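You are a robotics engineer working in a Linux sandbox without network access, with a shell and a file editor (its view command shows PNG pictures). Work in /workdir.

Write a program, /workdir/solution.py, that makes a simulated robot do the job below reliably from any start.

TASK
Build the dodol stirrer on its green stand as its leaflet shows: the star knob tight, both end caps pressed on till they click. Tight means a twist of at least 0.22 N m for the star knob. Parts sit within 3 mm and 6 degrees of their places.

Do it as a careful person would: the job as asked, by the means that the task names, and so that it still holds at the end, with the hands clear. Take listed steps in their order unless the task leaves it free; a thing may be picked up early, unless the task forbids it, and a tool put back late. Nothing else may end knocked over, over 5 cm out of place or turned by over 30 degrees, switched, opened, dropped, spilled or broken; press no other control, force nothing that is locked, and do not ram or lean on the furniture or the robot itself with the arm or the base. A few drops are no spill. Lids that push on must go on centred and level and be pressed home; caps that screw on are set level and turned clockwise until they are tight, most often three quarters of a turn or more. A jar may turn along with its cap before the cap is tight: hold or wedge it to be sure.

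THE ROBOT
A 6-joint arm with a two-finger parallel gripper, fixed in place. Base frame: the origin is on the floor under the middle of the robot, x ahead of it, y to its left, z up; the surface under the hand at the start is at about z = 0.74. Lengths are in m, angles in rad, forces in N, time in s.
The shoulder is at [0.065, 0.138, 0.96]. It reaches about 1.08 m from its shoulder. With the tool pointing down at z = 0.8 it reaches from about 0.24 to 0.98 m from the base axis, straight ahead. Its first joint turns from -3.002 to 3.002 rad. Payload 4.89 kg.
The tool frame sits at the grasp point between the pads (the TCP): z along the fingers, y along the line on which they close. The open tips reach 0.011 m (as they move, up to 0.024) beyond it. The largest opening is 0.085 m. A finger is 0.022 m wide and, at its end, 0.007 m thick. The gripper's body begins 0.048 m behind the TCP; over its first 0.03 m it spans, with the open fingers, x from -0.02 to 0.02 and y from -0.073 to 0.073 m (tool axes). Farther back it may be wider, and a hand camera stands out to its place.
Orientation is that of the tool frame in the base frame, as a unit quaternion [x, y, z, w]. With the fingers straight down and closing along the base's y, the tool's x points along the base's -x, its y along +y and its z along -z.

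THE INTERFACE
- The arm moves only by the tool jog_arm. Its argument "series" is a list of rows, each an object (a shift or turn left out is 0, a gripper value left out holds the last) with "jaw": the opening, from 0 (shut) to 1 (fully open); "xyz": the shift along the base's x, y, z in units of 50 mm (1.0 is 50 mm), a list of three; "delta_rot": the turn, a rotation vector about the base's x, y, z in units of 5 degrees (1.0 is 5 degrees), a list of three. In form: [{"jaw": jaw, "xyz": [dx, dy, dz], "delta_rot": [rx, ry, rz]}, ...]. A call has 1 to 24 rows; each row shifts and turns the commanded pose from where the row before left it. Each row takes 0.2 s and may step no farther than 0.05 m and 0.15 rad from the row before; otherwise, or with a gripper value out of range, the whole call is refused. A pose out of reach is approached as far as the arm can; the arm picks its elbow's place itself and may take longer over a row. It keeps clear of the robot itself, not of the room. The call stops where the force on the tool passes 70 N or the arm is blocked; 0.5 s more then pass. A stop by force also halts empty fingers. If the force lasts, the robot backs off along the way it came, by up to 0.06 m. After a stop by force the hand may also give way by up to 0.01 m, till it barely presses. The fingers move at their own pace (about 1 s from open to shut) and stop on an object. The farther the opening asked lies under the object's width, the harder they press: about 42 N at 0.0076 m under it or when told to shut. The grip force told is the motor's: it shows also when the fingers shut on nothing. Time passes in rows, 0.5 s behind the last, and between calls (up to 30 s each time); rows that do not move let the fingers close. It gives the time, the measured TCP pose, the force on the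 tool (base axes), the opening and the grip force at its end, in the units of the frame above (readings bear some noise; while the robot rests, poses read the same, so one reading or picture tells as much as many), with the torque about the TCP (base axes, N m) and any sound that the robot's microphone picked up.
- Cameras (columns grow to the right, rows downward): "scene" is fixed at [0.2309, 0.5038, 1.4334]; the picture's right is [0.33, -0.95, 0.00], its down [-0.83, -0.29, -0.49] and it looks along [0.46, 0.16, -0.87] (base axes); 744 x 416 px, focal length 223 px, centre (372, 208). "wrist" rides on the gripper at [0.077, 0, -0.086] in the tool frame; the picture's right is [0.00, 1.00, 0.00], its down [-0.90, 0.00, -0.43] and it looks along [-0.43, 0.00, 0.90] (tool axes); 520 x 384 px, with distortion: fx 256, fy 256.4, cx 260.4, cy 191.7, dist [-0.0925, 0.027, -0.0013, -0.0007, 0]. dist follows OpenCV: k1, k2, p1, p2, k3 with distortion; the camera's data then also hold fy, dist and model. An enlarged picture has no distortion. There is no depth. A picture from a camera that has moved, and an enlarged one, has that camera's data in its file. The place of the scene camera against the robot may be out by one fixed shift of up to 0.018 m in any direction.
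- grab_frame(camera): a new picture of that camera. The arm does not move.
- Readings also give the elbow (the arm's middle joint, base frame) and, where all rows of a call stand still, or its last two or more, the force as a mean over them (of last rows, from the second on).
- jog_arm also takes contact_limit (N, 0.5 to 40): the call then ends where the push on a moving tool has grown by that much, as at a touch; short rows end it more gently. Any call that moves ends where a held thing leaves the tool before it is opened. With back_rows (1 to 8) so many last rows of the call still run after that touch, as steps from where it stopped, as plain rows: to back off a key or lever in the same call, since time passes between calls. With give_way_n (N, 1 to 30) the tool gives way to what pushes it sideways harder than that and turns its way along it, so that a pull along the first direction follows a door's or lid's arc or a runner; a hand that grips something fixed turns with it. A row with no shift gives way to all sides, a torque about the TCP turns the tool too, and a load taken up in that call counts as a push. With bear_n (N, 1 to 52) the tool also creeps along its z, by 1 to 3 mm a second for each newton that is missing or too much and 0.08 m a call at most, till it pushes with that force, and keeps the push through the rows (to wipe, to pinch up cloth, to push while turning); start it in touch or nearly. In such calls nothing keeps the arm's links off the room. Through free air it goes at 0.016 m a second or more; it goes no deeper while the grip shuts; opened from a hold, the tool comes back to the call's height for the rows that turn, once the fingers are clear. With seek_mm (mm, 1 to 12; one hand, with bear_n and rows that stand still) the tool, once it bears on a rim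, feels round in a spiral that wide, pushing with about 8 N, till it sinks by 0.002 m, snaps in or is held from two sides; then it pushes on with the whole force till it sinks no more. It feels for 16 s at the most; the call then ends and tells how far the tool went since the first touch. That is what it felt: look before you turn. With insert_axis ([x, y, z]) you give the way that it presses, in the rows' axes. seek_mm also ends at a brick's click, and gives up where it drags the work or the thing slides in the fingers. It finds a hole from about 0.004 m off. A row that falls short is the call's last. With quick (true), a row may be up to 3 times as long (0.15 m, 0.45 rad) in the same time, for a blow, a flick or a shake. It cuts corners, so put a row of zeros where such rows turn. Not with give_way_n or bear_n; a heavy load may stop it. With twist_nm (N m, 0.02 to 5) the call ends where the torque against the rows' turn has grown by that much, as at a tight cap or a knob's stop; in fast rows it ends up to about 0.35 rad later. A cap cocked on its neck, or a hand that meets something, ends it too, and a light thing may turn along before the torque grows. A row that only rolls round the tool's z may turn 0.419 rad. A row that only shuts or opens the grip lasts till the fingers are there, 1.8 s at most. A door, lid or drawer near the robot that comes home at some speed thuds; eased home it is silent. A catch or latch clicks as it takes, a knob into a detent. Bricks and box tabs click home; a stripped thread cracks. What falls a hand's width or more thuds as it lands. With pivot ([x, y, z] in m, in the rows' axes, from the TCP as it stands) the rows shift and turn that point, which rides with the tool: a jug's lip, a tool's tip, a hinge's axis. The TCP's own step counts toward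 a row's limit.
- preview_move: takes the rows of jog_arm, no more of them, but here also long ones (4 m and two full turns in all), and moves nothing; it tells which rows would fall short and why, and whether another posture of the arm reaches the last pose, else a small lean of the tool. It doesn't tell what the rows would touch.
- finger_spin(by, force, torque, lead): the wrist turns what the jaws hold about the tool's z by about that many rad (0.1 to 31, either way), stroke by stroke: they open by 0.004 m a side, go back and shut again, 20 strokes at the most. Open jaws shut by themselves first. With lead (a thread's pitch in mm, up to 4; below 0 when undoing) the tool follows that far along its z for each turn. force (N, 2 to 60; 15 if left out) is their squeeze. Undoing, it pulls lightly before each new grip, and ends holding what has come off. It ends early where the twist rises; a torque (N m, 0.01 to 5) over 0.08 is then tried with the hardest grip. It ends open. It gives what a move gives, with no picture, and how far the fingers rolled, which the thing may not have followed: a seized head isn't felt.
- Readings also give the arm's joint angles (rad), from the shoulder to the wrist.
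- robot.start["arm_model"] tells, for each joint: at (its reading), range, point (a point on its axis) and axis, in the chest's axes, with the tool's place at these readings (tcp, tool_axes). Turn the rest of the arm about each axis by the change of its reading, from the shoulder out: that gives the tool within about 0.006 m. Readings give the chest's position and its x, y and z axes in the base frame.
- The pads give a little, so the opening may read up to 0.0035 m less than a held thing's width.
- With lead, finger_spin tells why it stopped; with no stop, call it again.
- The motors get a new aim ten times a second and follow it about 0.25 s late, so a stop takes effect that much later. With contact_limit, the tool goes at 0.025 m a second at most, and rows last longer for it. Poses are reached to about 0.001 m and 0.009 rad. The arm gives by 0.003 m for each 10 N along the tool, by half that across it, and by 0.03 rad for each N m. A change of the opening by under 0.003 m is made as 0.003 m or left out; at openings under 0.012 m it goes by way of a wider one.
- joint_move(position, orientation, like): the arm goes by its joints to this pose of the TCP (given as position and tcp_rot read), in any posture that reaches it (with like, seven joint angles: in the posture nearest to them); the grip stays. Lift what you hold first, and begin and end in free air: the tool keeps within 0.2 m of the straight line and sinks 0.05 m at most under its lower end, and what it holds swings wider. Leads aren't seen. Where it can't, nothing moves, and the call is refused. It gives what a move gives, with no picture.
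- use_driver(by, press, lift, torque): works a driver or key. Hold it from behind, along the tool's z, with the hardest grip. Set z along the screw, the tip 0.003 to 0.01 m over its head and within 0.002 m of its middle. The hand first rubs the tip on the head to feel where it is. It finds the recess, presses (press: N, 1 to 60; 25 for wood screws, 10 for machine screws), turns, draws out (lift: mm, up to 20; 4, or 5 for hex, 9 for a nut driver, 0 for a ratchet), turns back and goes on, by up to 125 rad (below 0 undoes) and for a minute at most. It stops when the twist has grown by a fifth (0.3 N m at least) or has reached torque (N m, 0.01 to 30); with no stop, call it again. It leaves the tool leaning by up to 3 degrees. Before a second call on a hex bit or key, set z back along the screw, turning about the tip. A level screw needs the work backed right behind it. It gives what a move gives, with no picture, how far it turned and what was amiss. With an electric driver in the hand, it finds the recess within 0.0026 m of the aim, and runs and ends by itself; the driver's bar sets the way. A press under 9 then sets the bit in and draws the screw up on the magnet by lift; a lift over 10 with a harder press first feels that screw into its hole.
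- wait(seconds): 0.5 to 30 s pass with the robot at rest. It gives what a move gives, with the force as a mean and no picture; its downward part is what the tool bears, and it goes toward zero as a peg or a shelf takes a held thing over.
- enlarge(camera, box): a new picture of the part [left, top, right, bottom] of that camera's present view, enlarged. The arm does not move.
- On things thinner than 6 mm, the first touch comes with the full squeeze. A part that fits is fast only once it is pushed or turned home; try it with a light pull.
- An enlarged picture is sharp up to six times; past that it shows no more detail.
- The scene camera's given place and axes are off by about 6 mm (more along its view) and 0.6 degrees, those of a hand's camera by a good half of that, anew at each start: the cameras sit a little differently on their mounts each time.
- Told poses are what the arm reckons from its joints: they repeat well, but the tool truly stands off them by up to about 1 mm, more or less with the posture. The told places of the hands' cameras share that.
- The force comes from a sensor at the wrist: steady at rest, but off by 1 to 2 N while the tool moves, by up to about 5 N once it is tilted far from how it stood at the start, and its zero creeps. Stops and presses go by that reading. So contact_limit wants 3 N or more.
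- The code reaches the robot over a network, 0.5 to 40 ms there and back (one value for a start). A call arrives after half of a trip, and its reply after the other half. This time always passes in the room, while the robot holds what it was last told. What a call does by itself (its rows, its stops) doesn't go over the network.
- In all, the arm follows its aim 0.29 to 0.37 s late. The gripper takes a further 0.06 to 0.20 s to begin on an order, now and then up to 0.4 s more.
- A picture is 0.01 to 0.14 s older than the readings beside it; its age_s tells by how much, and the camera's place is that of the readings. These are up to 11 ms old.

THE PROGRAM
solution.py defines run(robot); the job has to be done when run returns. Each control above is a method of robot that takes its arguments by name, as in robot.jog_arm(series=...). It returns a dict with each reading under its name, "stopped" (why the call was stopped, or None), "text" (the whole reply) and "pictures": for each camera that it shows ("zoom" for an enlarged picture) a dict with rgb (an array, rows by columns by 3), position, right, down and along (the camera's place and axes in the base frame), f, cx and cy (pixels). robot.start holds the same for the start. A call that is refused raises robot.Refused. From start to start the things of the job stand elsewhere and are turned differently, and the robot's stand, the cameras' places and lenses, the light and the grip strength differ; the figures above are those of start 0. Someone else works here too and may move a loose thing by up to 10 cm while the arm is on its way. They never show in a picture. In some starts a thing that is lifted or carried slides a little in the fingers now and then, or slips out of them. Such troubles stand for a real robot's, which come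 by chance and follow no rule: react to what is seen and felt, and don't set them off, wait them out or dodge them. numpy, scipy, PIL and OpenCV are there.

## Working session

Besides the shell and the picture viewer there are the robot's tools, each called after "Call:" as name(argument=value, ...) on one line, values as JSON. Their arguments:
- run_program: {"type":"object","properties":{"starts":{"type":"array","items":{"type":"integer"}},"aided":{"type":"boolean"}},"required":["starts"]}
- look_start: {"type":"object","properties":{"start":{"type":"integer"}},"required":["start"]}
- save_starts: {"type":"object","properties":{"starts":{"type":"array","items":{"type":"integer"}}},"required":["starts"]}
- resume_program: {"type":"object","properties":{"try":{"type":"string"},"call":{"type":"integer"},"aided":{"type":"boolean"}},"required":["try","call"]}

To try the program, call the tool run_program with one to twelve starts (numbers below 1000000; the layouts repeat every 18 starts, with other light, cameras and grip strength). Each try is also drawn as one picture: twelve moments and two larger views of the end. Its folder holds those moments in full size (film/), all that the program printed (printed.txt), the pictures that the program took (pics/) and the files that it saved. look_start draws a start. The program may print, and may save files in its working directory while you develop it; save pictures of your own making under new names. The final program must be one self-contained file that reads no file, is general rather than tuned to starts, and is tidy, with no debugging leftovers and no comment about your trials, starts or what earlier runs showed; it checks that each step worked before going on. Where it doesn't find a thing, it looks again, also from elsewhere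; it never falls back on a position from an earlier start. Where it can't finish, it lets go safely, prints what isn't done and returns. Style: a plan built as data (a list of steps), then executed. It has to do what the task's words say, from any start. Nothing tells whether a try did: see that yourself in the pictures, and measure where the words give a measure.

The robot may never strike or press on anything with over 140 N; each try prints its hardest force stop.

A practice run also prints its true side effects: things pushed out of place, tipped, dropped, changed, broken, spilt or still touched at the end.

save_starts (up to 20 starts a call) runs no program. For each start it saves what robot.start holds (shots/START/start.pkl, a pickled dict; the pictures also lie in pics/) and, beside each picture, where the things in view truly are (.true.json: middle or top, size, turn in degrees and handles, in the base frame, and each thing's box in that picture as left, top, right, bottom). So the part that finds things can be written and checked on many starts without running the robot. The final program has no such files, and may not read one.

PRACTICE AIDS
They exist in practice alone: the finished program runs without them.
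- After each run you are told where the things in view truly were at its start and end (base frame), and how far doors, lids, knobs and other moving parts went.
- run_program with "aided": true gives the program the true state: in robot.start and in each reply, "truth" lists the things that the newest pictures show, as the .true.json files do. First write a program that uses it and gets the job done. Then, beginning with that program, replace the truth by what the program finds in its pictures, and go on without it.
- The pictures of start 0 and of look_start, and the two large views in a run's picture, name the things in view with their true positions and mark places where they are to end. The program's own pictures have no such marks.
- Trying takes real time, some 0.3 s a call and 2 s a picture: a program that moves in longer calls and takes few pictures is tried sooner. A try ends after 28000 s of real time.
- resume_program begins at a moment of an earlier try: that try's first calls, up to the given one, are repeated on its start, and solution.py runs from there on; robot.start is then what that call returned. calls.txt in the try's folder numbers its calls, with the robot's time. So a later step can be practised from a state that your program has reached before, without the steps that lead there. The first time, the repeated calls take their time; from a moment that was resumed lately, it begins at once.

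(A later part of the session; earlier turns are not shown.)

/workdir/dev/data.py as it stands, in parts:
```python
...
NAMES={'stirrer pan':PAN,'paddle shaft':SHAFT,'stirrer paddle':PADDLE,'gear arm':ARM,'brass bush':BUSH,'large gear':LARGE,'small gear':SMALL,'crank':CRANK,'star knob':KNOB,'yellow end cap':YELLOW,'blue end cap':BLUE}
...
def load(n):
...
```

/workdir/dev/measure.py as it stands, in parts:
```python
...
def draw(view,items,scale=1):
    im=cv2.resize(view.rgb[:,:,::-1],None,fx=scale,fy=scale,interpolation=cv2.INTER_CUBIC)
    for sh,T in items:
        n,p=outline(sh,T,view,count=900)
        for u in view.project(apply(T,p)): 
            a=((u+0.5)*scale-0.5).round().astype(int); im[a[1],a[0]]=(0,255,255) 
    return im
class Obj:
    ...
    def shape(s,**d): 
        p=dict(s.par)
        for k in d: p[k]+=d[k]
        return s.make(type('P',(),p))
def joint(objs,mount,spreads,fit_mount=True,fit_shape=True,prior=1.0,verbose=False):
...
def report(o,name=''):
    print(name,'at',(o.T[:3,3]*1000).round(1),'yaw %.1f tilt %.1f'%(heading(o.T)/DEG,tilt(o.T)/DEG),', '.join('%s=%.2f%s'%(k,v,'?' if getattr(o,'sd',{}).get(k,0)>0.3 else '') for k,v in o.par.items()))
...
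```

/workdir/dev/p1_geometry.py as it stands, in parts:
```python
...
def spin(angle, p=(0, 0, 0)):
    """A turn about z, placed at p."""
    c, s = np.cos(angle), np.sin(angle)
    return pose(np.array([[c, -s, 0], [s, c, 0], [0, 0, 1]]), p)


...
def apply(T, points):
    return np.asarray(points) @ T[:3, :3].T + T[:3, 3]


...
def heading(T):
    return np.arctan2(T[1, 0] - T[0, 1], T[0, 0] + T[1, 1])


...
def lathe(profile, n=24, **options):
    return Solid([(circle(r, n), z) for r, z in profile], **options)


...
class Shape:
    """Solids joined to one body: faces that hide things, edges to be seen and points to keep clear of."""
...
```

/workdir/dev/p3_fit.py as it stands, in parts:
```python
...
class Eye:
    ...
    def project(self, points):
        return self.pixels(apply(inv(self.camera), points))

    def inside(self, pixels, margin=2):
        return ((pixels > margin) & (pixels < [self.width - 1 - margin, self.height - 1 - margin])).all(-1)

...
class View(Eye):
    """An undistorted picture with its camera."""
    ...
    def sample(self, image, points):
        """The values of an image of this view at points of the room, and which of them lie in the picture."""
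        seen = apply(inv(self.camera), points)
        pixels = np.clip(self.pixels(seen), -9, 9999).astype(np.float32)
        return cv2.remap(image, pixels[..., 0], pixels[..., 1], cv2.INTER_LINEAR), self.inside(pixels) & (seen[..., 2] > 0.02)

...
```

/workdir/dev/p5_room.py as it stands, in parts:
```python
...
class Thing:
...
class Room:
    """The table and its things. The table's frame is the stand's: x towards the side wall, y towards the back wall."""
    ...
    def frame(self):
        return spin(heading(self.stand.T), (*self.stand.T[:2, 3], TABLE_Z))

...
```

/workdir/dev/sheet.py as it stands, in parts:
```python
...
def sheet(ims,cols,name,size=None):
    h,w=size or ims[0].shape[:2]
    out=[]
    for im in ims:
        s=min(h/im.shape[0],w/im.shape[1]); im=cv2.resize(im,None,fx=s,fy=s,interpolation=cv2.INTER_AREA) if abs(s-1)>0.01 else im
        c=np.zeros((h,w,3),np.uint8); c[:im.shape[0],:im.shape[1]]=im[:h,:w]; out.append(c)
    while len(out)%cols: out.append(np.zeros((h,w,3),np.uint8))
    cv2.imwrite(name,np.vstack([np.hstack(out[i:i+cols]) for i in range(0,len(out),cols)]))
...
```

```bash
cd /workdir/dev; cat data.py t10.py fake.py ../solution.py; sed -n 1,63p measure.py; cat sheet.py
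```

```text
"""survey datasets (development only)"""
import glob,time,json
from measure import *
from p6_motion import *
NAMES={'stirrer pan':PAN,'paddle shaft':SHAFT,'stirrer paddle':PADDLE,'gear arm':ARM,'brass bush':BUSH,'large gear':LARGE,'small gear':SMALL,'crank':CRANK,'star knob':KNOB,'yellow end cap':YELLOW,'blue end cap':BLUE}
GOOD=[18,19,20,21,22,23,24,25,26,28,30,32,34,35,36,37,38]
def load(n):
    D=pickle.load(open(sorted(glob.glob(f'/workdir/runs/0*_start{n}/log.pkl'))[-1],'rb'))
    mounts={'wrist':Camera(),'scene':Camera(0.3)}; arm=Arm(D['start']); views=[]
    for l in D['log']:
        v=View(l['pic'],mounts[l['cam']]); v.tag=l['tag']; v.cam=l['cam']; v.tool=l['T']
        if v.cam=='wrist': v.hidden=apply(inv(CAMERA),Hand.at(l['w']).faces)
        else: v.hidden=apply(inv(v.camera),arm.faces(l['q'],l['w']))
        views.append(v)
    truth=[t for t in json.load(open(f'/workdir/shots/{n%18}/pics/000_scene.true.json'))['things'] if t['name'] in NAMES]
    return D['start'],mounts,views,truth
from data import *
def stock(n,verbose=False):
    st,cams,views,truth=load(n); t0=time.time()
    v=View(st['pictures']['scene'],cams['scene']); v.hidden=apply(inv(v.camera),Arm(st).faces(np.delete(st['joint angles'],2),0.085))
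    room=Room(None); room.things=[]
    Ts=find(STAND,[v],room,table_grid(shift(0,0,TABLE_Z),(-1.05,1.05),(-1.05,1.05)))[0][1]
    W=[v for v in views if v.cam=='wrist']; sc=[v for v in views if v.cam=='scene']
    F=spin(heading(Ts),(*Ts[:2,3],TABLE_Z))
    cams['wrist'].table=table_tone(W[:4],F); cams['scene'].table=table_tone(sc,F)
    s,T=sighting(STAND,apply(Ts,STAND.shape.middle),W,room,'upright',0.04); T[2,3]=TABLE_Z
    stand=Thing(STAND,T); room=Room(stand)
    calibrate([stand],W,[cams['wrist']],[6,4,3,2,1.5,1,0.7],room)
    cams['scene'].mount=inv(v.told)@stand.T@inv(Ts)@v.told
    calibrate([stand],views,list(cams.values()),[4,3,2,1],room)
    region=table_grid(room.frame,(-0.6,0.62),(-0.47,0.34)); sc={}
    for kind in (LEAFLET,BOARD,PAN,ARM,LARGE,SMALL,BUSH,YELLOW,BLUE,KNOB,CRANK,PADDLE,SHAFT):
        t1=time.time()
        for s,T in find(kind,views,room,region,3 if kind is PADDLE else 1):
            th=Thing(kind,T); th.score=s; room.things.append(th)
        if verbose: print(kind.name,round(time.time()-t1,1),end=', ')
        if kind is LARGE:
            marks=[t for t in room.things if t.kind is not LEAFLET and tilt(t.T)<2*DEG]
            for t in marks:
                z=min((0,0.008,0.01),key=lambda z:abs(TABLE_Z+z-t.T[2,3])) if t.kind is LARGE else 0
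                t.T=spin(heading(t.T),(*t.T[:2,3],TABLE_Z+z))
            calibrate(marks,views,list(cams.values()),[3,2,1.5,1,0.7,0.5],room)
    line=''
    for t in truth:
        k=NAMES[t['name']]; c=np.array(t['centre']); ths=room.all(k)
        if not ths: line+=' MISS:'+k.name; continue
        mids=[(th,apply(th.T@spin(a*2*np.pi/3 if k is SHAFT else 0),th.kind.shape.middle+(0.0143*EX if k is SHAFT else 0))) for th in ths for a in range(3)]
        th,m=min(mids,key=lambda e:np.linalg.norm(e[1]-c)); e=np.linalg.norm(m-c)*1000; dt=abs(tilt(th.T)/DEG-t['tilt'])
        line+=' %s%s %.2f/%.1f/%d'%('!!' if e>3.5 or dt>5 else '',k.name[:2]+k.name[-1],th.score,e,dt)
    x,prof=side_wall(views,room.frame)
    line+=' L%s B%s wall %.3f'%([round(float(t.score),2) for t in room.all(LEAFLET)],[round(float(t.score),2) for t in room.all(BOARD)],x)
    m=cams['wrist'].mount
    print(n,line,(rotvec(m)/DEG).round(2),(m[:3,3]*1000).round(1),round(time.time()-t0),'s',flush=True)
    pickle.dump(dict(things=[(t.kind.name,t.T) for t in room.things],side=x,mounts={k:c.mount for k,c in cams.items()},table={k:c.table for k,c in cams.items()}),open(f'/workdir/tmp/room{n}.pkl','wb'))
    return room,views
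if __name__=='__main__':
    for n in (map(int,sys.argv[1:]) if len(sys.argv)>1 else GOOD): room,views=stock(n,len(sys.argv)==2)
    if len(sys.argv)==2: sheet([draw(v,[(t.kind.shape,t.T) for t in room.things]) for v in views[:4]],2,'/workdir/tmp/s.png',(480,990))
"""kinematic stand-in for the robot, to catch plain bugs (development only)"""
import pickle,sys,glob; sys.path.insert(0,'/workdir/dev')
from p2_parts import *
class Fake:
    Refused=RuntimeError
    def __init__(s,n):
        s.start=pickle.load(open(f'/workdir/shots/{n}/start.pkl','rb')) if n<18 else pickle.load(open(glob.glob(f'/workdir/runs/0*_start{n}/log.pkl')[0],'rb'))['start']; s.arm=Arm(s.start); s.t=0; s.w=0.085
        s.T=pose(Rotation.from_quat(s.start['tcp_rot']).as_matrix(),s.start['position'])
    def jog_arm(s,series,**kw):
        assert 1<=len(series)<=24
        for r in series:
            d=np.array(r['xyz'])*0.05; w=np.array(r['delta_rot'])*5*DEG
            assert np.linalg.norm(d)<=0.05 and np.linalg.norm(w)<=0.15,(d,w)
            s.T=pose(rot(w)@s.T[:3,:3],s.T[:3,3]+d); s.t+=0.2; s.w=r.get('jaw',s.w/0.085)*0.085
        s.t+=0.5
        return {'position':s.T[:3,3],'tcp_rot':Rotation.from_matrix(s.T[:3,:3]).as_quat(),'joint angles':np.insert(s.arm.joints(s.T,-0.04),2,0),'grip_width':s.w,'stopped':None,'time_s':s.t}
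    def enlarge(s,camera,box):
        p=dict(s.start['pictures'][camera]); z=p['rgb'].shape[1]/(box[2]-box[0]); assert min(box)>=0
        p.update(f=p['f']*z,cx=(p['cx']-box[0])*z,cy=(p['cy']-box[1])*z); return {'pictures':{'zoom':p}}
if __name__=='__main__':
    import runpy,os; os.chdir('/workdir/tmp')
    for n in sys.argv[1:]: print('START',n); runpy.run_path('/workdir/solution.py')['run'](Fake(int(n)))
import sys,pickle,time; sys.path.insert(0,'/workdir/dev')
from p6_motion import *
def find_stand(v):
    t=v.tone; g=np.clip((t[...,1]-t[...,0]-0.05)/0.15,0,1)*np.clip((t[...,1]-t[...,2])/0.08,0,1)
    xs=np.arange(-1.1,1.1,0.005); P=np.stack([*np.meshgrid(xs,xs),np.full((len(xs),)*2,0.75)],-1)
    px=v.project(P).astype(np.float32); o=cv2.remap(g,px[...,0],px[...,1],1); r=np.hypot(P[...,0],P[...,1]); o=o*(r<1.05)
    o=cv2.GaussianBlur(o,(0,0),12); res=[]
    yaws=np.arange(72)*5*DEG; turns=np.array([spin(a)[:3,:3] for a in yaws]); hs=np.full(72,0.74+STAND.shape.middle[2])
    for k in range(3):
        i,j=np.unravel_index(o.argmax(),o.shape)
        if o[i,j]<0.2: break
        spot=P[i,j].copy(); cv2.circle(o,(int(j),int(i)),40,0,-1); spot[2]=hs[0]
        for sc,T in match_templates(STAND,v,spot,(turns,hs),0.07,g,size=45,keep=3):
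            T,f=refine(STAND,T,[v],[0.008,0.005,0.003],upright=True); res.append((f,sc,T))
    return max(res,key=lambda r:r[0])[2]
def pack(v,tag,cam,d):
    return dict(tag=tag,cam=cam,pic=dict(rgb=v.rgb,f=v.f,cx=v.centre[0]+0.5,cy=v.centre[1]+0.5,right=v.told[:3,0],down=v.told[:3,1],along=v.told[:3,2],position=v.told[:3,3]),T=d.tool,w=d.width,q=d.joints)
def run(robot):
    t0=time.time(); d=Driver(robot); T=find_stand(d.scene); T[2,3]=0.74
    room=Room(Thing(STAND,T)); room.side,room.back=0.51,0.33; space=Space(room,d.arm); F=room.frame; log=[]
    def go(p,dist,az):
        for scale,pitch,da in sorted(itertools.product((1,0.85),(0,12,24,36,-12),(0,20,-20,40,-40)),key=lambda c:(1-c[0])*100+abs(c[1])+abs(c[2])*0.5):
            V=viewpoint(apply(F,p),dist*scale,heading(F)+(az+da)*DEG,pitch*DEG); q=d.arm.joints(V)
            if q is not None and min(space.arm_gap(q),space.hand_gap(V,0.085,10))>=12:
                try: d.travel(V,space)
                except Trouble as e: print('trouble',e); continue
                return True
        print('no view',p,az)
    for p in [(0.28,-0.24,0),(0.3,0.08,0),(-0.03,0.02,0),(-0.15,-0.25,0)]:
        if go(p,0.52,90):
            v=d.panorama('wrist',np.array([0,0,520,250]),2.9); log.append(pack(v,'survey','wrist',d))
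    px=d.scene.project(apply(F,[(x,y,z) for x in(-0.15,0.6) for y in (-0.4,0.28) for z in (0,0.1)]))
    v=d.panorama('scene',np.r_[px.min(0),px.max(0)],3.0); log.append(pack(v,'survey','scene',d))
    room.unseen_height=0.2; room.things.append(Thing(LEAFLET,F@shift(0,0.12))); room.things.append(Thing(LEAFLET,F@shift(-0.15,0.12)));room.things.append(Thing(LEAFLET,F@shift(0.12,0.12))); space=Space(room,d.arm)
    for az,dist in ((180,0.38),(90,0.38),(0,0.38),(-50,0.4)):
        if go((0.05,0,0),dist,az):
            v=d.close_up('wrist',apply(T,STAND.shape.corners)); log.append(pack(v,'stand','wrist',d))
    pickle.dump(dict(log=log,start=robot.start),open('log.pkl','wb')); print('done',d.reply['time_s'],time.time()-t0)
"""joint fit of mount, poses and shape parameters (development only)"""
import sys,pickle; sys.path.insert(0,'/workdir/dev')
from p3_fit import *
from sheet import sheet
def draw(view,items,scale=1):
    im=cv2.resize(view.rgb[:,:,::-1],None,fx=scale,fy=scale,interpolation=cv2.INTER_CUBIC)
    for sh,T in items:
        n,p=outline(sh,T,view,count=900)
        for u in view.project(apply(T,p)): 
            a=((u+0.5)*scale-0.5).round().astype(int); im[a[1],a[0]]=(0,255,255) 
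    return im
class Obj:
    def __init__(s,make,par,T,views,free='xyzabc',fixed=()):
        s.make,s.par,s.T,s.views,s.free,s.fixed=make,dict(par),T,views,free,fixed
    def shape(s,**d): 
        p=dict(s.par)
        for k in d: p[k]+=d[k]
        return s.make(type('P',(),p))
def joint(objs,mount,spreads,fit_mount=True,fit_shape=True,prior=1.0,verbose=False):
    for sp in spreads:
        cols=6; info=[]
        for o in objs:
            names=[k for k in o.par if k not in o.fixed] if fit_shape else []
            info.append((cols,names)); cols+=6+len(names)
        blocks=[]; P=np.zeros(cols); P[:3]=1/0.01**2; P[3:6]=1/0.005**2
        if not fit_mount: P[:6]=1e16
        for o,(c,names) in zip(objs,info):
            sh=o.shape(); ds=[o.shape(**{k:0.01}) for k in names]
            for i,k in enumerate('abcxyz'): P[c+i]=1e16 if k not in o.free else (1/0.2**2 if i<3 else 1/0.02**2)
            P[c+6:c+6+len(names)]=prior
            for v in o.views:
                vis=outline(sh,o.T,v,count=500)
                if len(vis[0])<3: continue
                spx=max(sp*MM*v.scale(apply(o.T,sh.middle)),0.9)
                m=Match(sh,o.T,v,vis,int(2.5*spx+2))
                J=np.zeros((len(vis[0]),cols)); J[:,c:c+6]=m.by_body(o.T[:3,3])
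                if v.mount is mount: J[:,:6]=m.by_mount()
                e=sh.edges[vis[0]]; t=(np.linalg.norm(vis[1]-e[:,0],axis=1)/np.linalg.norm(e[:,1]-e[:,0],axis=1))[:,None]
                for i,d in enumerate(ds):
                    if len(d.edges)!=len(sh.edges): print('topology',names[i]); continue
                    e2=d.edges[vis[0]]; dp=(e2[:,0]*(1-t)+e2[:,1]*t-vis[1])/0.01
                    J[:,c+6+i]=((dp@o.T[:3,:3].T)*m.world_slope).sum(1)
                blocks.append((m,J,spx))
        x=np.zeros(cols)
        for it in range(6):
            H=np.diag(P); g=-P*x
            for m,J,spx in blocks:
                r,w=m.pull(J@x,spx); w=w/spx**2*0.2
                H=H+(J.T*w)@J; g=g+J.T@(w*r)
            x=x+np.linalg.solve(H,g)
        mount[:]=mount@pose(rot(x[:3]),x[3:6]); sd=np.sqrt(np.diag(np.linalg.inv(H)))
        for o,(c,names) in zip(objs,info):
            o.T=moved(turned(o.T,x[c:c+3],o.T[:3,3]),x[c+3:c+6]); o.sd={}
            for i,k in enumerate(names): o.par[k]+=x[c+6+i]; o.sd[k]=sd[c+6+i]
    if verbose: print('support',[round(float(m.support(J@x,1.0).mean()),2) for m,J,s in blocks])
def report(o,name=''):
    print(name,'at',(o.T[:3,3]*1000).round(1),'yaw %.1f tilt %.1f'%(heading(o.T)/DEG,tilt(o.T)/DEG),', '.join('%s=%.2f%s'%(k,v,'?' if getattr(o,'sd',{}).get(k,0)>0.3 else '') for k,v in o.par.items()))
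def tri(obs):
    """triangulate [(view,(u,v))...]"""
    A=np.zeros((3,3)); b=np.zeros(3)
    for v,px in obs:
        o=v.camera[:3,3]; d=unit(v.camera[:3,:3]@np.r_[(np.array(px)-v.centre)/v.f,1]); M=np.eye(3)-np.outer(d,d); A+=M; b+=M@o
    return np.linalg.solve(A,b)
import pickle,sys,cv2,numpy as np
def sheet(ims,cols,name,size=None):
    h,w=size or ims[0].shape[:2]
    out=[]
    for im in ims:
        s=min(h/im.shape[0],w/im.shape[1]); im=cv2.resize(im,None,fx=s,fy=s,interpolation=cv2.INTER_AREA) if abs(s-1)>0.01 else im
        c=np.zeros((h,w,3),np.uint8); c[:im.shape[0],:im.shape[1]]=im[:h,:w]; out.append(c)
    while len(out)%cols: out.append(np.zeros((h,w,3),np.uint8))
    cv2.imwrite(name,np.vstack([np.hstack(out[i:i+cols]) for i in range(0,len(out),cols)]))
if __name__=='__main__':
    log=pickle.load(open(sys.argv[1],'rb')); idx=eval(sys.argv[2])
    ims=[]
    for i in idx:
        im=log[i]['pic']['rgb'][:,:,::-1].copy(); cv2.putText(im,str(i),(5,20),0,0.7,(0,0,255),2); ims.append(im)
    sheet(ims,int(sys.argv[3]) if len(sys.argv)>3 else 3,'/workdir/tmp/s.png',(384,520))
```

```bash
cd /workdir/dev; (timeout 560 python t10.py 18 19 20 21 22 23 24 25 26 > ../tmp/a.txt 2>&1 &) ; timeout 560 python t10.py 28 30 32 34 35 36 37 38 > ../tmp/b.txt 2>&1; sleep 30; cat ../tmp/a.txt ../tmp/b.txt
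```

```text
18  pan 0.55/0.6/0 pat 0.58/3.0/0 pae 0.63/1.6/1 pae 0.67/1.0/0 pae 0.64/2.3/2 gem 0.79/0.8/0 brh 0.67/1.8/0 lar 0.62/1.8/0 smr 0.63/1.1/0 crk 0.65/1.9/0 stb 0.74/1.7/4 yep 0.77/2.4/1 blp 0.70/0.9/2 L[] B[0.69] wall 0.575 [ 0.13 -0.23 -0.07] [-5.   1.1  0.3] 46 s
19  pan 0.44/0.5/0 pat 0.60/2.7/0 pae 0.66/2.1/2 pae 0.70/1.7/0 pae 0.72/1.5/0 gem 0.61/1.1/0 brh 0.74/1.9/1 lar 0.32/1.2/0 smr 0.48/1.4/0 crk 0.65/1.2/0 stb 0.70/2.1/1 yep 0.88/2.5/4 blp 0.70/1.8/2 L[] B[0.53] wall 0.578 [-0.33  0.18 -0.25] [-0.9 -4.7  6.1] 36 s
20  pan 0.58/2.6/0 !!pat 0.40/393.9/70 pae 0.72/1.1/2 pae 0.62/1.6/0 pae 0.73/1.1/1 gem 0.85/1.1/0 brh 0.80/1.2/1 lar 0.65/1.0/0 smr 0.58/1.2/0 !!crk 0.30/197.8/89 stb 0.67/0.8/2 yep 0.79/1.4/1 blp 0.80/1.4/0 L[] B[0.73] wall 0.578 [ 0.07 -0.2  -0.22] [ 1.8 -3.9 -2.6] 52 s
21  pan 0.49/1.1/0 !!pat 0.34/527.9/75 pae 0.67/0.8/0 pae 0.74/0.3/0 pae 0.77/1.2/0 gem 0.85/1.0/0 brh 0.69/1.5/1 lar 0.63/1.4/0 smr 0.73/0.7/0 crk 0.71/0.4/0 stb 0.76/0.8/2 yep 0.82/1.5/0 blp 0.82/0.8/0 L[] B[0.69] wall 0.578 [ 0.16  0.01 -0.49] [-0.5  3.1 -5.4] 39 s
22  pan 0.46/2.4/0 pat 0.68/2.5/0 pae 0.70/1.0/0 pae 0.72/0.8/0 pae 0.83/0.6/1 gem 0.75/1.4/0 brh 0.84/1.2/1 lar 0.62/1.2/0 smr 0.66/0.7/0 crk 0.77/0.9/0 stb 0.54/0.9/2 yep 0.81/1.1/1 blp 0.77/0.5/0 L[0.54] B[0.61] wall 0.578 [-0.14 -0.14  0.02] [-0.5  0.2  2.2] 25 s
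23  pan 0.56/0.3/0 pat 0.57/1.6/0 pae 0.75/0.7/0 pae 0.76/1.1/2 gem 0.79/0.2/0 brh 0.82/1.1/1 lar 0.48/1.7/0 smr 0.58/1.4/0 crk 0.70/0.7/0 stb 0.75/1.5/4 yep 0.62/1.5/0 !!blp 0.76/12.4/5 L[0.5] B[0.67] wall 0.575 [-0.23  0.21 -0.13] [-1.7  0.3  2.3] 25 s
24  pan 0.53/0.2/0 pat 0.56/1.9/0 pae 0.65/0.6/0 pae 0.72/1.3/0 pae 0.75/1.0/0 gem 0.77/2.0/0 !!brh 0.89/328.5/102 lar 0.51/0.6/0 smr 0.55/1.3/0 crk 0.69/1.8/0 stb 0.77/1.1/2 yep 0.73/1.5/1 blp 0.79/1.0/1 L[0.32] B[0.65] wall 0.578 [ 0.05 -0.03 -0.08] [  1.7   2.1 -10.2] 35 s
25  pan 0.55/1.2/0 pat 0.54/2.5/0 pae 0.70/1.2/0 pae 0.68/1.0/1 pae 0.68/0.6/0 gem 0.84/0.3/0 brh 0.79/1.2/0 lar 0.59/2.2/0 smr 0.57/1.5/0 crk 0.65/0.9/0 stb 0.63/3.3/0 yep 0.86/1.0/0 blp 0.81/1.9/3 L[0.54] B[0.63] wall 0.578 [ 0.05 -0.37 -0.73] [-0.3 -0.1  7.3] 33 s
26  pan 0.67/1.1/0 pat 0.61/2.2/0 pae 0.76/0.5/1 pae 0.75/0.8/0 pae 0.70/0.7/2 gem 0.85/0.7/0 brh 0.80/0.7/1 lar 0.59/0.4/0 smr 0.66/1.0/0 crk 0.68/0.6/0 stb 0.73/1.1/0 yep 0.82/1.0/1 L[0.36] B[0.67] wall 0.575 [ 0.07  0.   -0.17] [-1.1  0.  -2.4] 21 s
28  pan 0.53/2.0/0 pat 0.42/2.3/0 pae 0.73/1.3/0 pae 0.75/1.2/0 pae 0.79/1.1/1 gem 0.86/1.3/0 brh 0.82/1.5/0 lar 0.55/0.5/0 smr 0.68/1.2/0 crk 0.78/1.1/0 stb 0.69/0.9/2 yep 0.84/0.9/0 blp 0.70/1.4/2 L[] B[0.74] wall 0.578 [ 0.23 -0.1  -0.08] [-0.5 -5.1 12.7] 40 s
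30  pan 0.49/1.3/0 pat 0.60/1.1/0 pae 0.65/1.1/1 pae 0.67/0.4/0 pae 0.71/0.7/0 gem 0.79/0.4/0 brh 0.83/0.5/0 lar 0.64/1.7/0 smr 0.66/0.5/0 crk 0.71/0.8/0 stb 0.65/0.9/1 yep 0.81/1.3/2 blp 0.76/0.7/1 L[0.39] B[0.71] wall 0.575 [ 0.08  0.48 -0.28] [-0.6  2.7  1. ] 28 s
32  pan 0.53/1.7/0 pat 0.58/2.1/0 pae 0.70/0.9/0 pae 0.74/0.4/0 pae 0.73/0.6/0 gem 0.73/0.8/0 brh 0.81/1.0/2 lar 0.61/0.5/0 smr 0.62/0.9/0 crk 0.71/0.6/1 stb 0.66/2.1/3 yep 0.86/0.7/0 blp 0.82/0.6/1 L[0.43] B[0.61] wall 0.575 [-0.06 -0.28  0.03] [-1.9  4.3 -3.6] 52 s
34  pan 0.54/2.0/0 pat 0.58/3.2/0 pae 0.66/1.5/1 pae 0.72/1.1/0 pae 0.68/1.0/0 gem 0.74/0.7/0 brh 0.87/1.8/0 lar 0.52/2.2/0 smr 0.69/0.9/0 crk 0.61/0.6/0 stb 0.77/1.5/2 yep 0.79/1.6/2 blp 0.78/0.2/1 L[0.47] B[0.56] wall 0.578 [ 0.01 -0.3  -0.25] [-2.7 -3.4 -4.7] 43 s
35  pan 0.53/0.3/0 pat 0.60/2.2/0 pae 0.61/1.0/0 pae 0.62/0.3/1 pae 0.70/0.9/0 gem 0.72/0.6/0 brh 0.81/0.8/1 lar 0.54/0.3/0 smr 0.60/0.6/0 crk 0.60/0.4/0 stb 0.54/0.5/2 yep 0.80/1.0/0 blp 0.80/0.6/1 L[0.41] B[0.65] wall 0.578 [ 0.06 -0.19 -0.4 ] [0.4 2.2 0.5] 29 s
36  pan 0.52/1.4/0 pat 0.62/2.3/0 pae 0.67/0.6/2 pae 0.73/0.7/0 pae 0.66/1.0/1 gem 0.78/0.6/0 brh 0.79/0.6/0 lar 0.63/0.7/0 smr 0.66/0.7/0 crk 0.74/0.5/0 stb 0.75/1.0/4 yep 0.87/1.6/1 blp 0.76/0.6/1 L[0.37] B[0.73] wall 0.578 [-0.23 -0.16 -0.18] [ 0.8 -0.5  2.1] 25 s
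37  pan 0.51/0.9/0 pat 0.64/1.7/0 pae 0.68/0.9/1 pae 0.72/0.8/0 pae 0.73/1.0/0 gem 0.75/0.3/0 brh 0.85/0.8/1 lar 0.57/1.2/0 smr 0.67/1.2/0 crk 0.71/0.9/0 stb 0.74/1.7/3 yep 0.83/1.7/0 blp 0.74/1.7/0 L[0.39] B[0.56] wall 0.578 [ 0.01 -0.01  0.44] [2.8 0.6 8.2] 35 s
38  pan 0.55/1.1/0 pat 0.63/2.2/0 pae 0.73/0.4/2 pae 0.63/1.2/0 pae 0.71/0.7/1 gem 0.84/0.1/0 brh 0.79/0.4/1 lar 0.63/0.5/0 smr 0.53/0.5/0 !!crk 0.30/183.8/86 stb 0.62/0.7/2 yep 0.77/0.7/0 blp 0.77/0.7/0 L[0.41] B[0.72] wall 0.578 [ 0.38  0.14 -0.11] [-0.2 -3.  -6. ] 42 s
```

View /workdir/tmp/s.png

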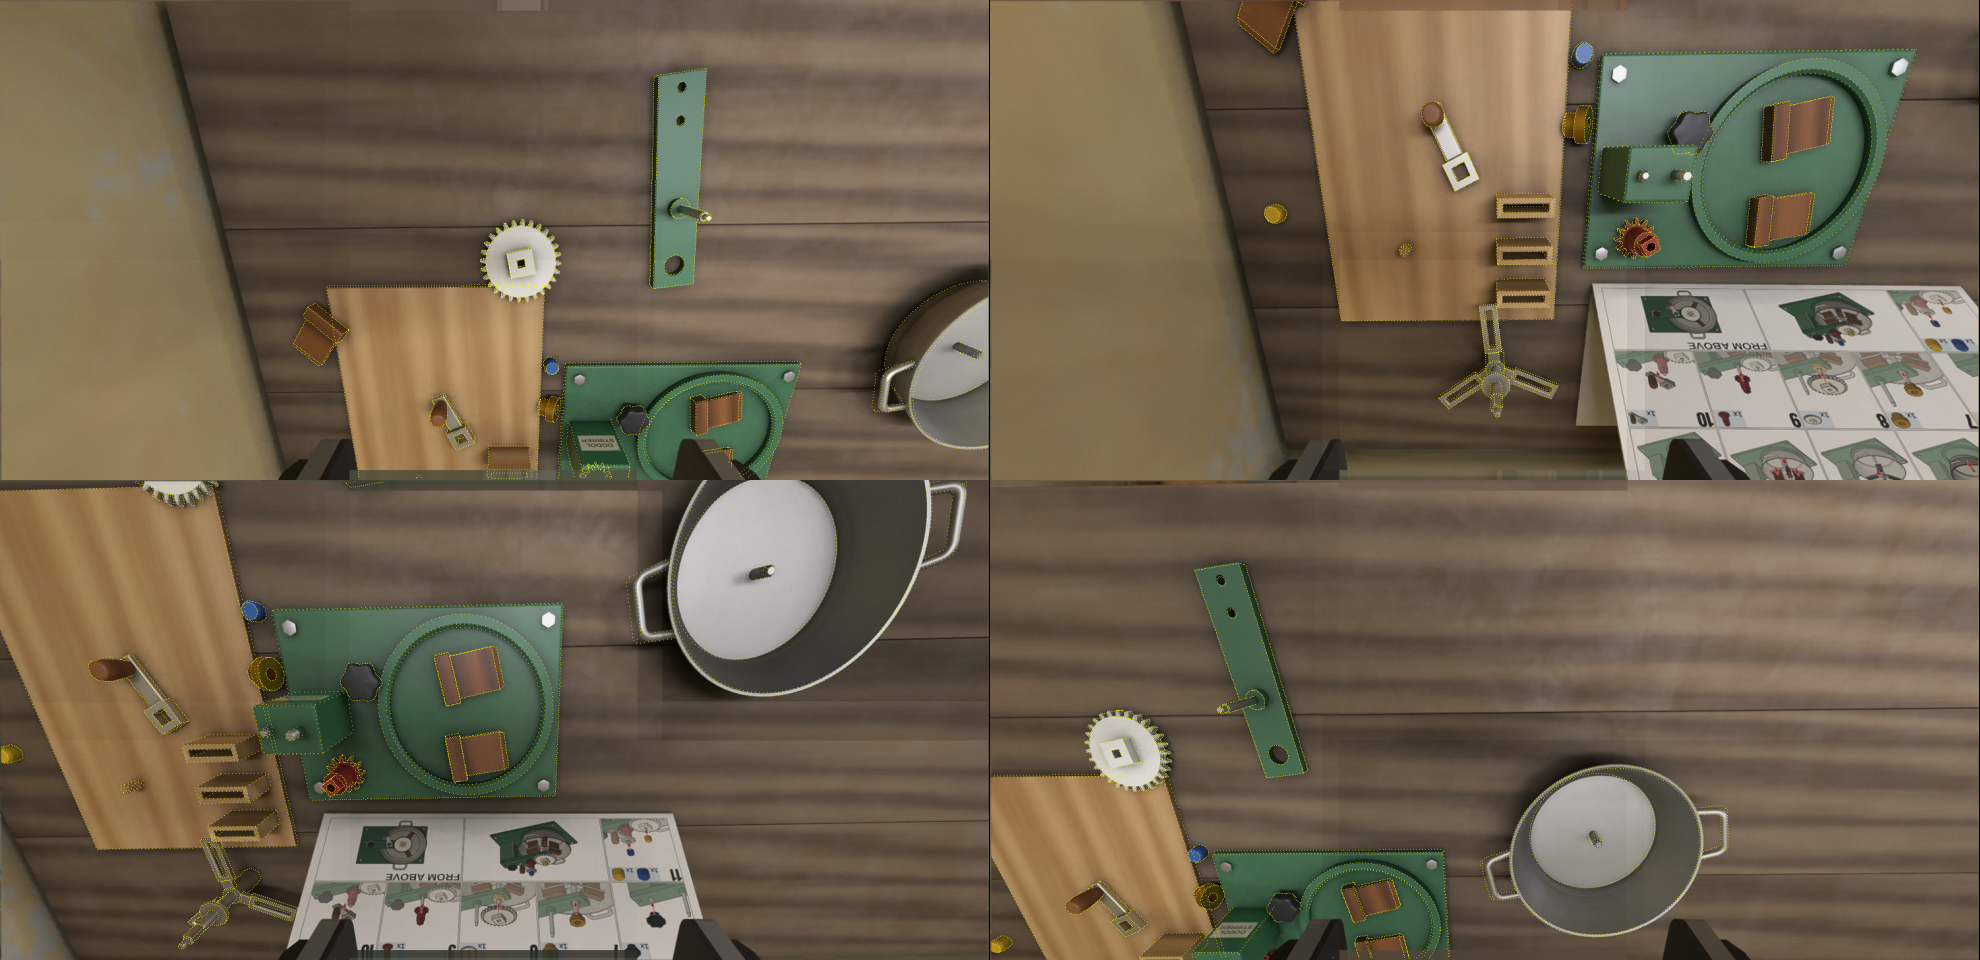

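```bash
cd /workdir/dev; cat > t11.py <<'E'
from data import *
KINDS={k.name:k for k in (STAND,BOARD,LEAFLET,*NAMES.values())}
def room_of(n):
    st,cams,views,truth=load(n); D=pickle.load(open(f'/workdir/tmp/room{n}.pkl','rb'))
    for k in cams: cams[k].mount=D['mounts'][k]; cams[k].table=D['table'][k]
    things=[Thing(KINDS[a],T) for a,T in D['things']]; room=Room(things[0]); room.things=things; room.side=D['side']; room.back=0.354; room.unseen_height=0
    return st,cams,views,truth,room
if __name__=='__main__':
    ims=[]
    for n in (22,25):
        st,cams,views,truth,room=room_of(n)
        L=room.one(LEAFLET); print((inv(room.frame)@L.T)[:3,3],heading(inv(room.frame)@L.T)/DEG,[v.tag+v.cam for v in views])
        ims+=[draw(v,[(LEAFLET.shape,L.T)]) for v in (views[4],views[5],views[7])]
    sheet(ims,3,'/workdir/tmp/s.png',(450,640))
E
python t11.py
```

```text
[-0.01793661  0.14738113 -0.00081332] -0.11132828876463431 ['surveywrist', 'surveywrist', 'surveywrist', 'surveywrist', 'surveyscene', 'standwrist', 'standwrist', 'standwrist', 'standwrist']
[-0.04153206  0.15022095  0.00094973] 0.9185706770908479 ['surveywrist', 'surveywrist', 'surveywrist', 'surveywrist', 'surveyscene', 'standwrist', 'standwrist', 'standwrist', 'standwrist']
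```

View /workdir/tmp/s.png

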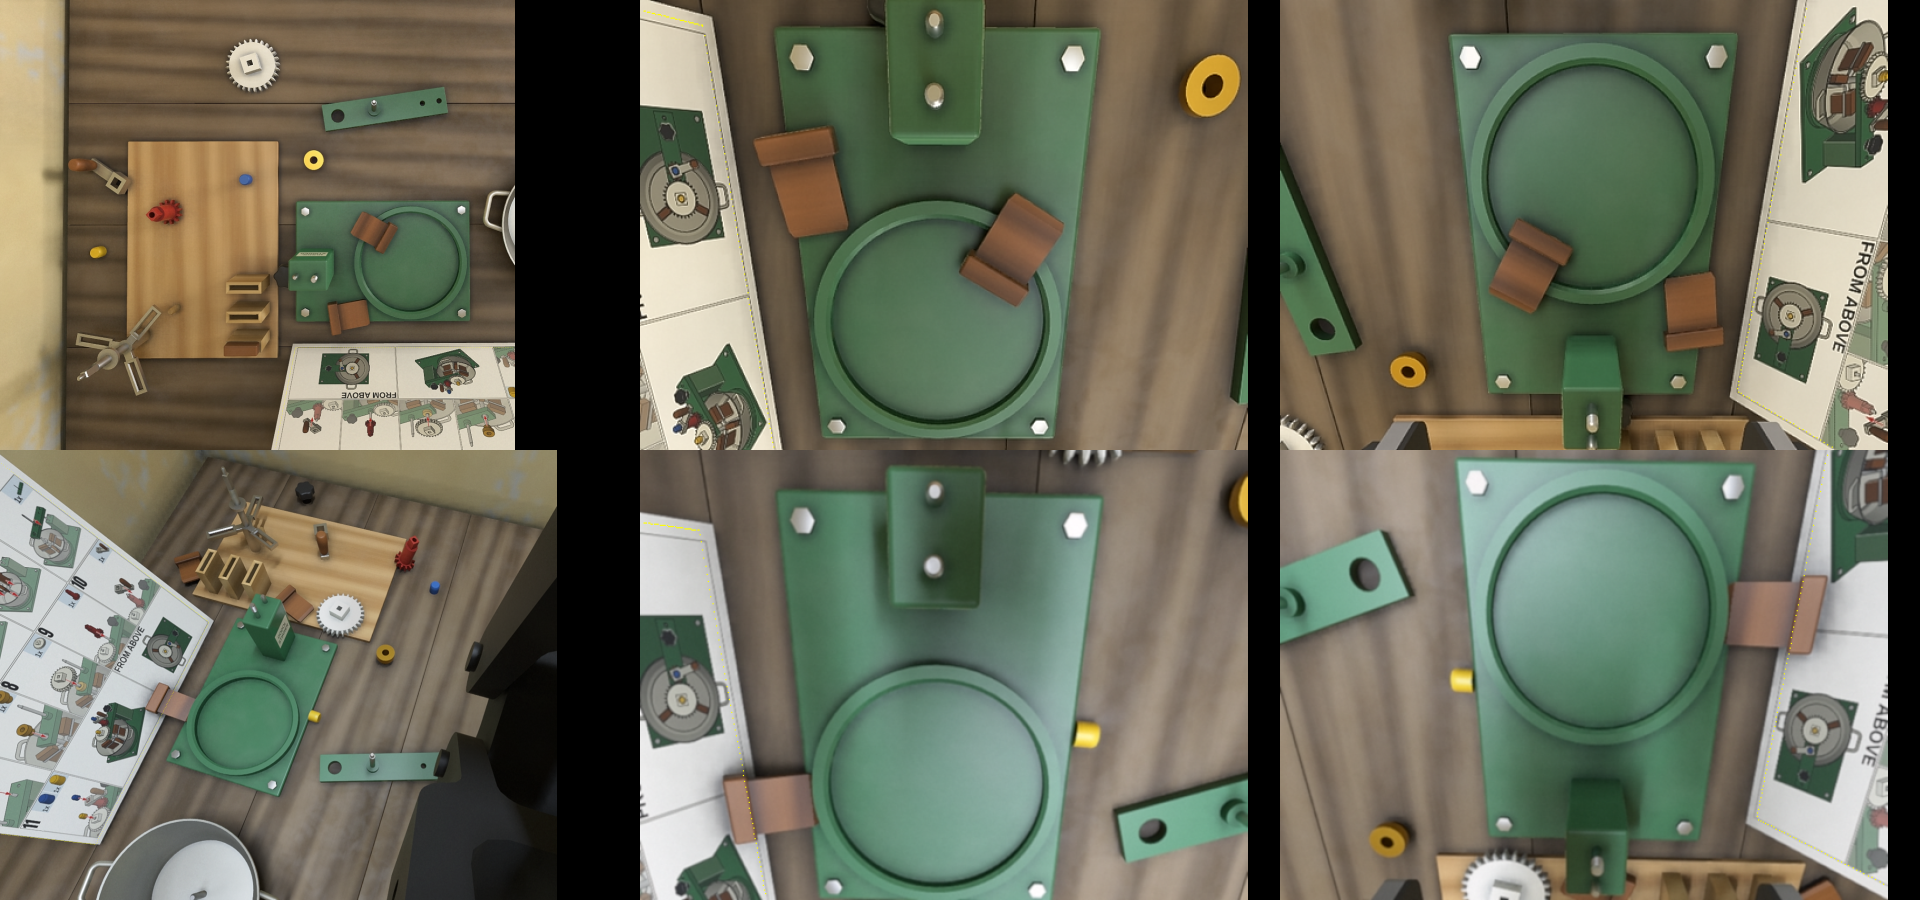

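```bash
cd /workdir/dev; cat > t12.py <<'E'
from t11 import *
import measure
from scipy.optimize import minimize
for n in (22,25,18,30,26):
    st,cams,views,truth,room=room_of(n)
    v=View(st['pictures']['scene'],cams['scene']); views=views+[v]
    for v in views: v.L=cv2.GaussianBlur(v.tone[...,2]-v.source.table[2],(0,0),1.0)
    def pts(p,o):
        x,y,yaw,w,h,lean=p; s=np.linspace(0.03,0.97,40)
        P=np.r_[np.c_[(s-0.5)*w,0*s-o],np.c_[0*s+w/2+o,s*h],np.c_[0*s-w/2-o,s*h],np.c_[(s-0.5)*w,0*s+h+o]]
        return apply(room.frame@spin(yaw,(x,y,0)),np.c_[P[:,0],P[:,1]*np.sin(lean),P[:,1]*np.cos(lean)])
    def cost(p,o):
        t=0
        for v in views:
            a,i=v.sample(v.L,pts(p,-o)[None]); b,j=v.sample(v.L,pts(p,o)[None]); t+=(np.clip(a-b,-0.3,0.5)*i*j).sum()
        return -t
    best=min(((cost([x,y,0,0.436,0.31,30*DEG],0.005),x,y) for x in np.arange(-0.15,0.1,0.006) for y in np.arange(0.12,0.16,0.005)))
    p=np.array([best[1],best[2],0,0.436,0.31,30*DEG]); sc=np.array([0.01,0.01,0.03,0.01,0.01,0.03])
    for o in (0.005,0.003,0.002,0.002):
        r=minimize(lambda u:cost(p+u*sc,o),np.zeros(6),method='Nelder-Mead',options=dict(initial_simplex=np.r_[np.zeros((1,6)),np.eye(6)*0.6],maxfev=500)); p=p+r.x*sc
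    print(n,(p*[1000,1000,1/DEG,1000,1000,1/DEG]).round(1),round(r.fun))
    def mk(P):
        bends = [(-P.a, 99, P.z1), (-P.b, P.y, P.z2), (P.b, P.y, P.z2), (P.a, 99, P.z1)]
        return Shape(lathe([(0, 0), (78, 0), (79.8, 2), (79.8, 7), (P.r, P.h), (P.ri, P.h), (76.1, 4.5), (0, 4.5)], 48, crease=50 * DEG),lathe([(5, 4.5), (5, 31.5), (2.8, 33.7), (0, 33.7)]),*[rod(np.multiply(a, side), np.multiply(b, side), P.rr) for side in ([1, 1, 1], [1, -1, 1]) for a, b in zip(bends, bends[1:])])
    for v in views: v.mount=None
    o=Obj(mk,dict(a=27,b=23.5,y=127,z1=63,z2=62,r=104.1,ri=101.1,h=72,rr=3.5),room.one(PAN).T,[v for v in views[:5]],'xyc')
    joint([o],np.eye(4),[3,2,1.5,1,1],fit_mount=False,prior=0.2); report(o)
E
python t12.py
```

```text
22 [-15.7 137.9   0.  424.   19.9  31.7] -328
 at [242.1 769.  740. ] yaw 33.0 tilt 0.0 a=29.60?, b=24.75?, y=129.80, z1=61.52?, z2=65.05?, r=103.18, ri=103.14, h=67.52, rr=1.73
25 [-39.6 141.3   0.6 424.1 304.   29.4] -203
 at [271.7 766.4 740. ] yaw 142.0 tilt 0.0 a=28.57?, b=22.90?, y=127.64, z1=62.34?, z2=67.57?, r=102.48, ri=102.47, h=67.89, rr=2.08
18 [-32.6 123.5  -1.  423.8 304.8  29.3] -256
 at [136.2 728.6 740. ] yaw 58.8 tilt 0.0 a=28.90?, b=24.08?, y=128.20, z1=57.65?, z2=65.68?, r=103.20, ri=103.12, h=68.22, rr=-0.05
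30 [-1.520e+01  1.384e+02  1.000e-01  4.236e+02  3.045e+02  2.930e+01] -224
 at [195. 808. 740.] yaw 139.8 tilt 0.0 a=28.28?, b=23.80?, y=127.27, z1=59.55?, z2=63.89?, r=102.51, ri=102.45, h=68.06, rr=0.03
26 [-3.000e+01  1.303e+02 -2.000e-01  4.233e+02  3.036e+02  2.850e+01] -215
 at [643.2 539.  740. ] yaw 88.4 tilt 0.0 a=28.37?, b=23.35?, y=128.90?, z1=60.14?, z2=63.06?, r=102.02, ri=102.01, h=69.22?, rr=0.09
```

```bash
cd /workdir/dev; python - <<'E'
import json
for t in json.load(open('/workdir/shots/0/pics/000_scene.true.json'))['things']: print({k:v for k,v in t.items() if k!='box'})
E
cat > t13.py <<'E'
from t11 import *
ims=[]
for n in (18,30):
    st,cams,views,truth,room=room_of(n); P=room.one(PAN)
    for v in views[:5]:
        px=v.project(apply(P.T,PAN.shape.corners))
        if v.inside(px).mean()>0.9:
            im=draw(v,[(PAN.shape,P.T)],2); lo=np.maximum(px.min(0)*2-20,0).astype(int); hi=(px.max(0)*2+20).astype(int); ims.append(im[lo[1]:hi[1],lo[0]:hi[0]])
sheet(ims[:3],3,'/workdir/tmp/s.png',(620,660))
E
python t13.py
```

```text
{'name': 'stirrer pan', 'centre': [0.135, 0.727, 0.776], 'size': [0.207, 0.269, 0.072], 'yaw': 58.0, 'tilt': 0, 'foot_top_z': [0.74, 0.812]}
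{'name': 'paddle shaft', 'centre': [0.76, 0.54, 0.813], 'size': [0.121, 0.139, 0.146], 'yaw': -129.0, 'tilt': 0, 'foot_top_z': [0.74, 0.886]}
{'name': 'stirrer paddle', 'centre': [0.446, 0.652, 0.756], 'size': [0.05, 0.016, 0.064], 'yaw': 52.0, 'tilt': 83, 'foot_top_z': [0.744, 0.768]}
{'name': 'stirrer paddle', 'centre': [0.391, 0.59, 0.756], 'size': [0.05, 0.016, 0.064], 'yaw': 56.0, 'tilt': 83, 'foot_top_z': [0.744, 0.768]}
{'name': 'stirrer paddle', 'centre': [0.667, 0.166, 0.751], 'size': [0.05, 0.016, 0.064], 'yaw': -84.0, 'tilt': 81, 'foot_top_z': [0.734, 0.769]}
{'name': 'gear arm', 'centre': [0.269, 0.336, 0.786], 'size': [0.206, 0.044, 0.092], 'yaw': -128.0, 'tilt': 0, 'foot_top_z': [0.74, 0.832]}
{'name': 'brass bush', 'centre': [0.539, 0.434, 0.753], 'size': [0.031, 0.031, 0.023], 'yaw': -137.0, 'tilt': 65, 'foot_top_z': [0.735, 0.772]}
{'name': 'large gear', 'centre': [0.434, 0.274, 0.756], 'size': [0.089, 0.089, 0.022], 'yaw': 146.0, 'tilt': 6, 'foot_top_z': [0.739, 0.773]}
{'name': 'small gear', 'centre': [0.566, 0.56, 0.779], 'size': [0.041, 0.041, 0.058], 'yaw': 169.0, 'tilt': 0, 'foot_top_z': [0.75, 0.808]}
{'name': 'crank', 'centre': [0.64, 0.358, 0.772], 'size': [0.078, 0.027, 0.048], 'yaw': -110.0, 'tilt': 0, 'foot_top_z': [0.748, 0.796]}
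{'name': 'star knob', 'centre': [0.471, 0.515, 0.763], 'size': [0.039, 0.034, 0.027], 'yaw': -138.0, 'tilt': 0, 'foot_top_z': [0.75, 0.777]}
{'name': 'yellow end cap', 'centre': [0.817, 0.269, 0.748], 'size': [0.018, 0.018, 0.016], 'yaw': 113.0, 'tilt': 0, 'foot_top_z': [0.74, 0.756]}
{'name': 'blue end cap', 'centre': [0.498, 0.395, 0.748], 'size': [0.018, 0.018, 0.016], 'yaw': 77.0, 'tilt': 0, 'foot_top_z': [0.74, 0.756]}
```

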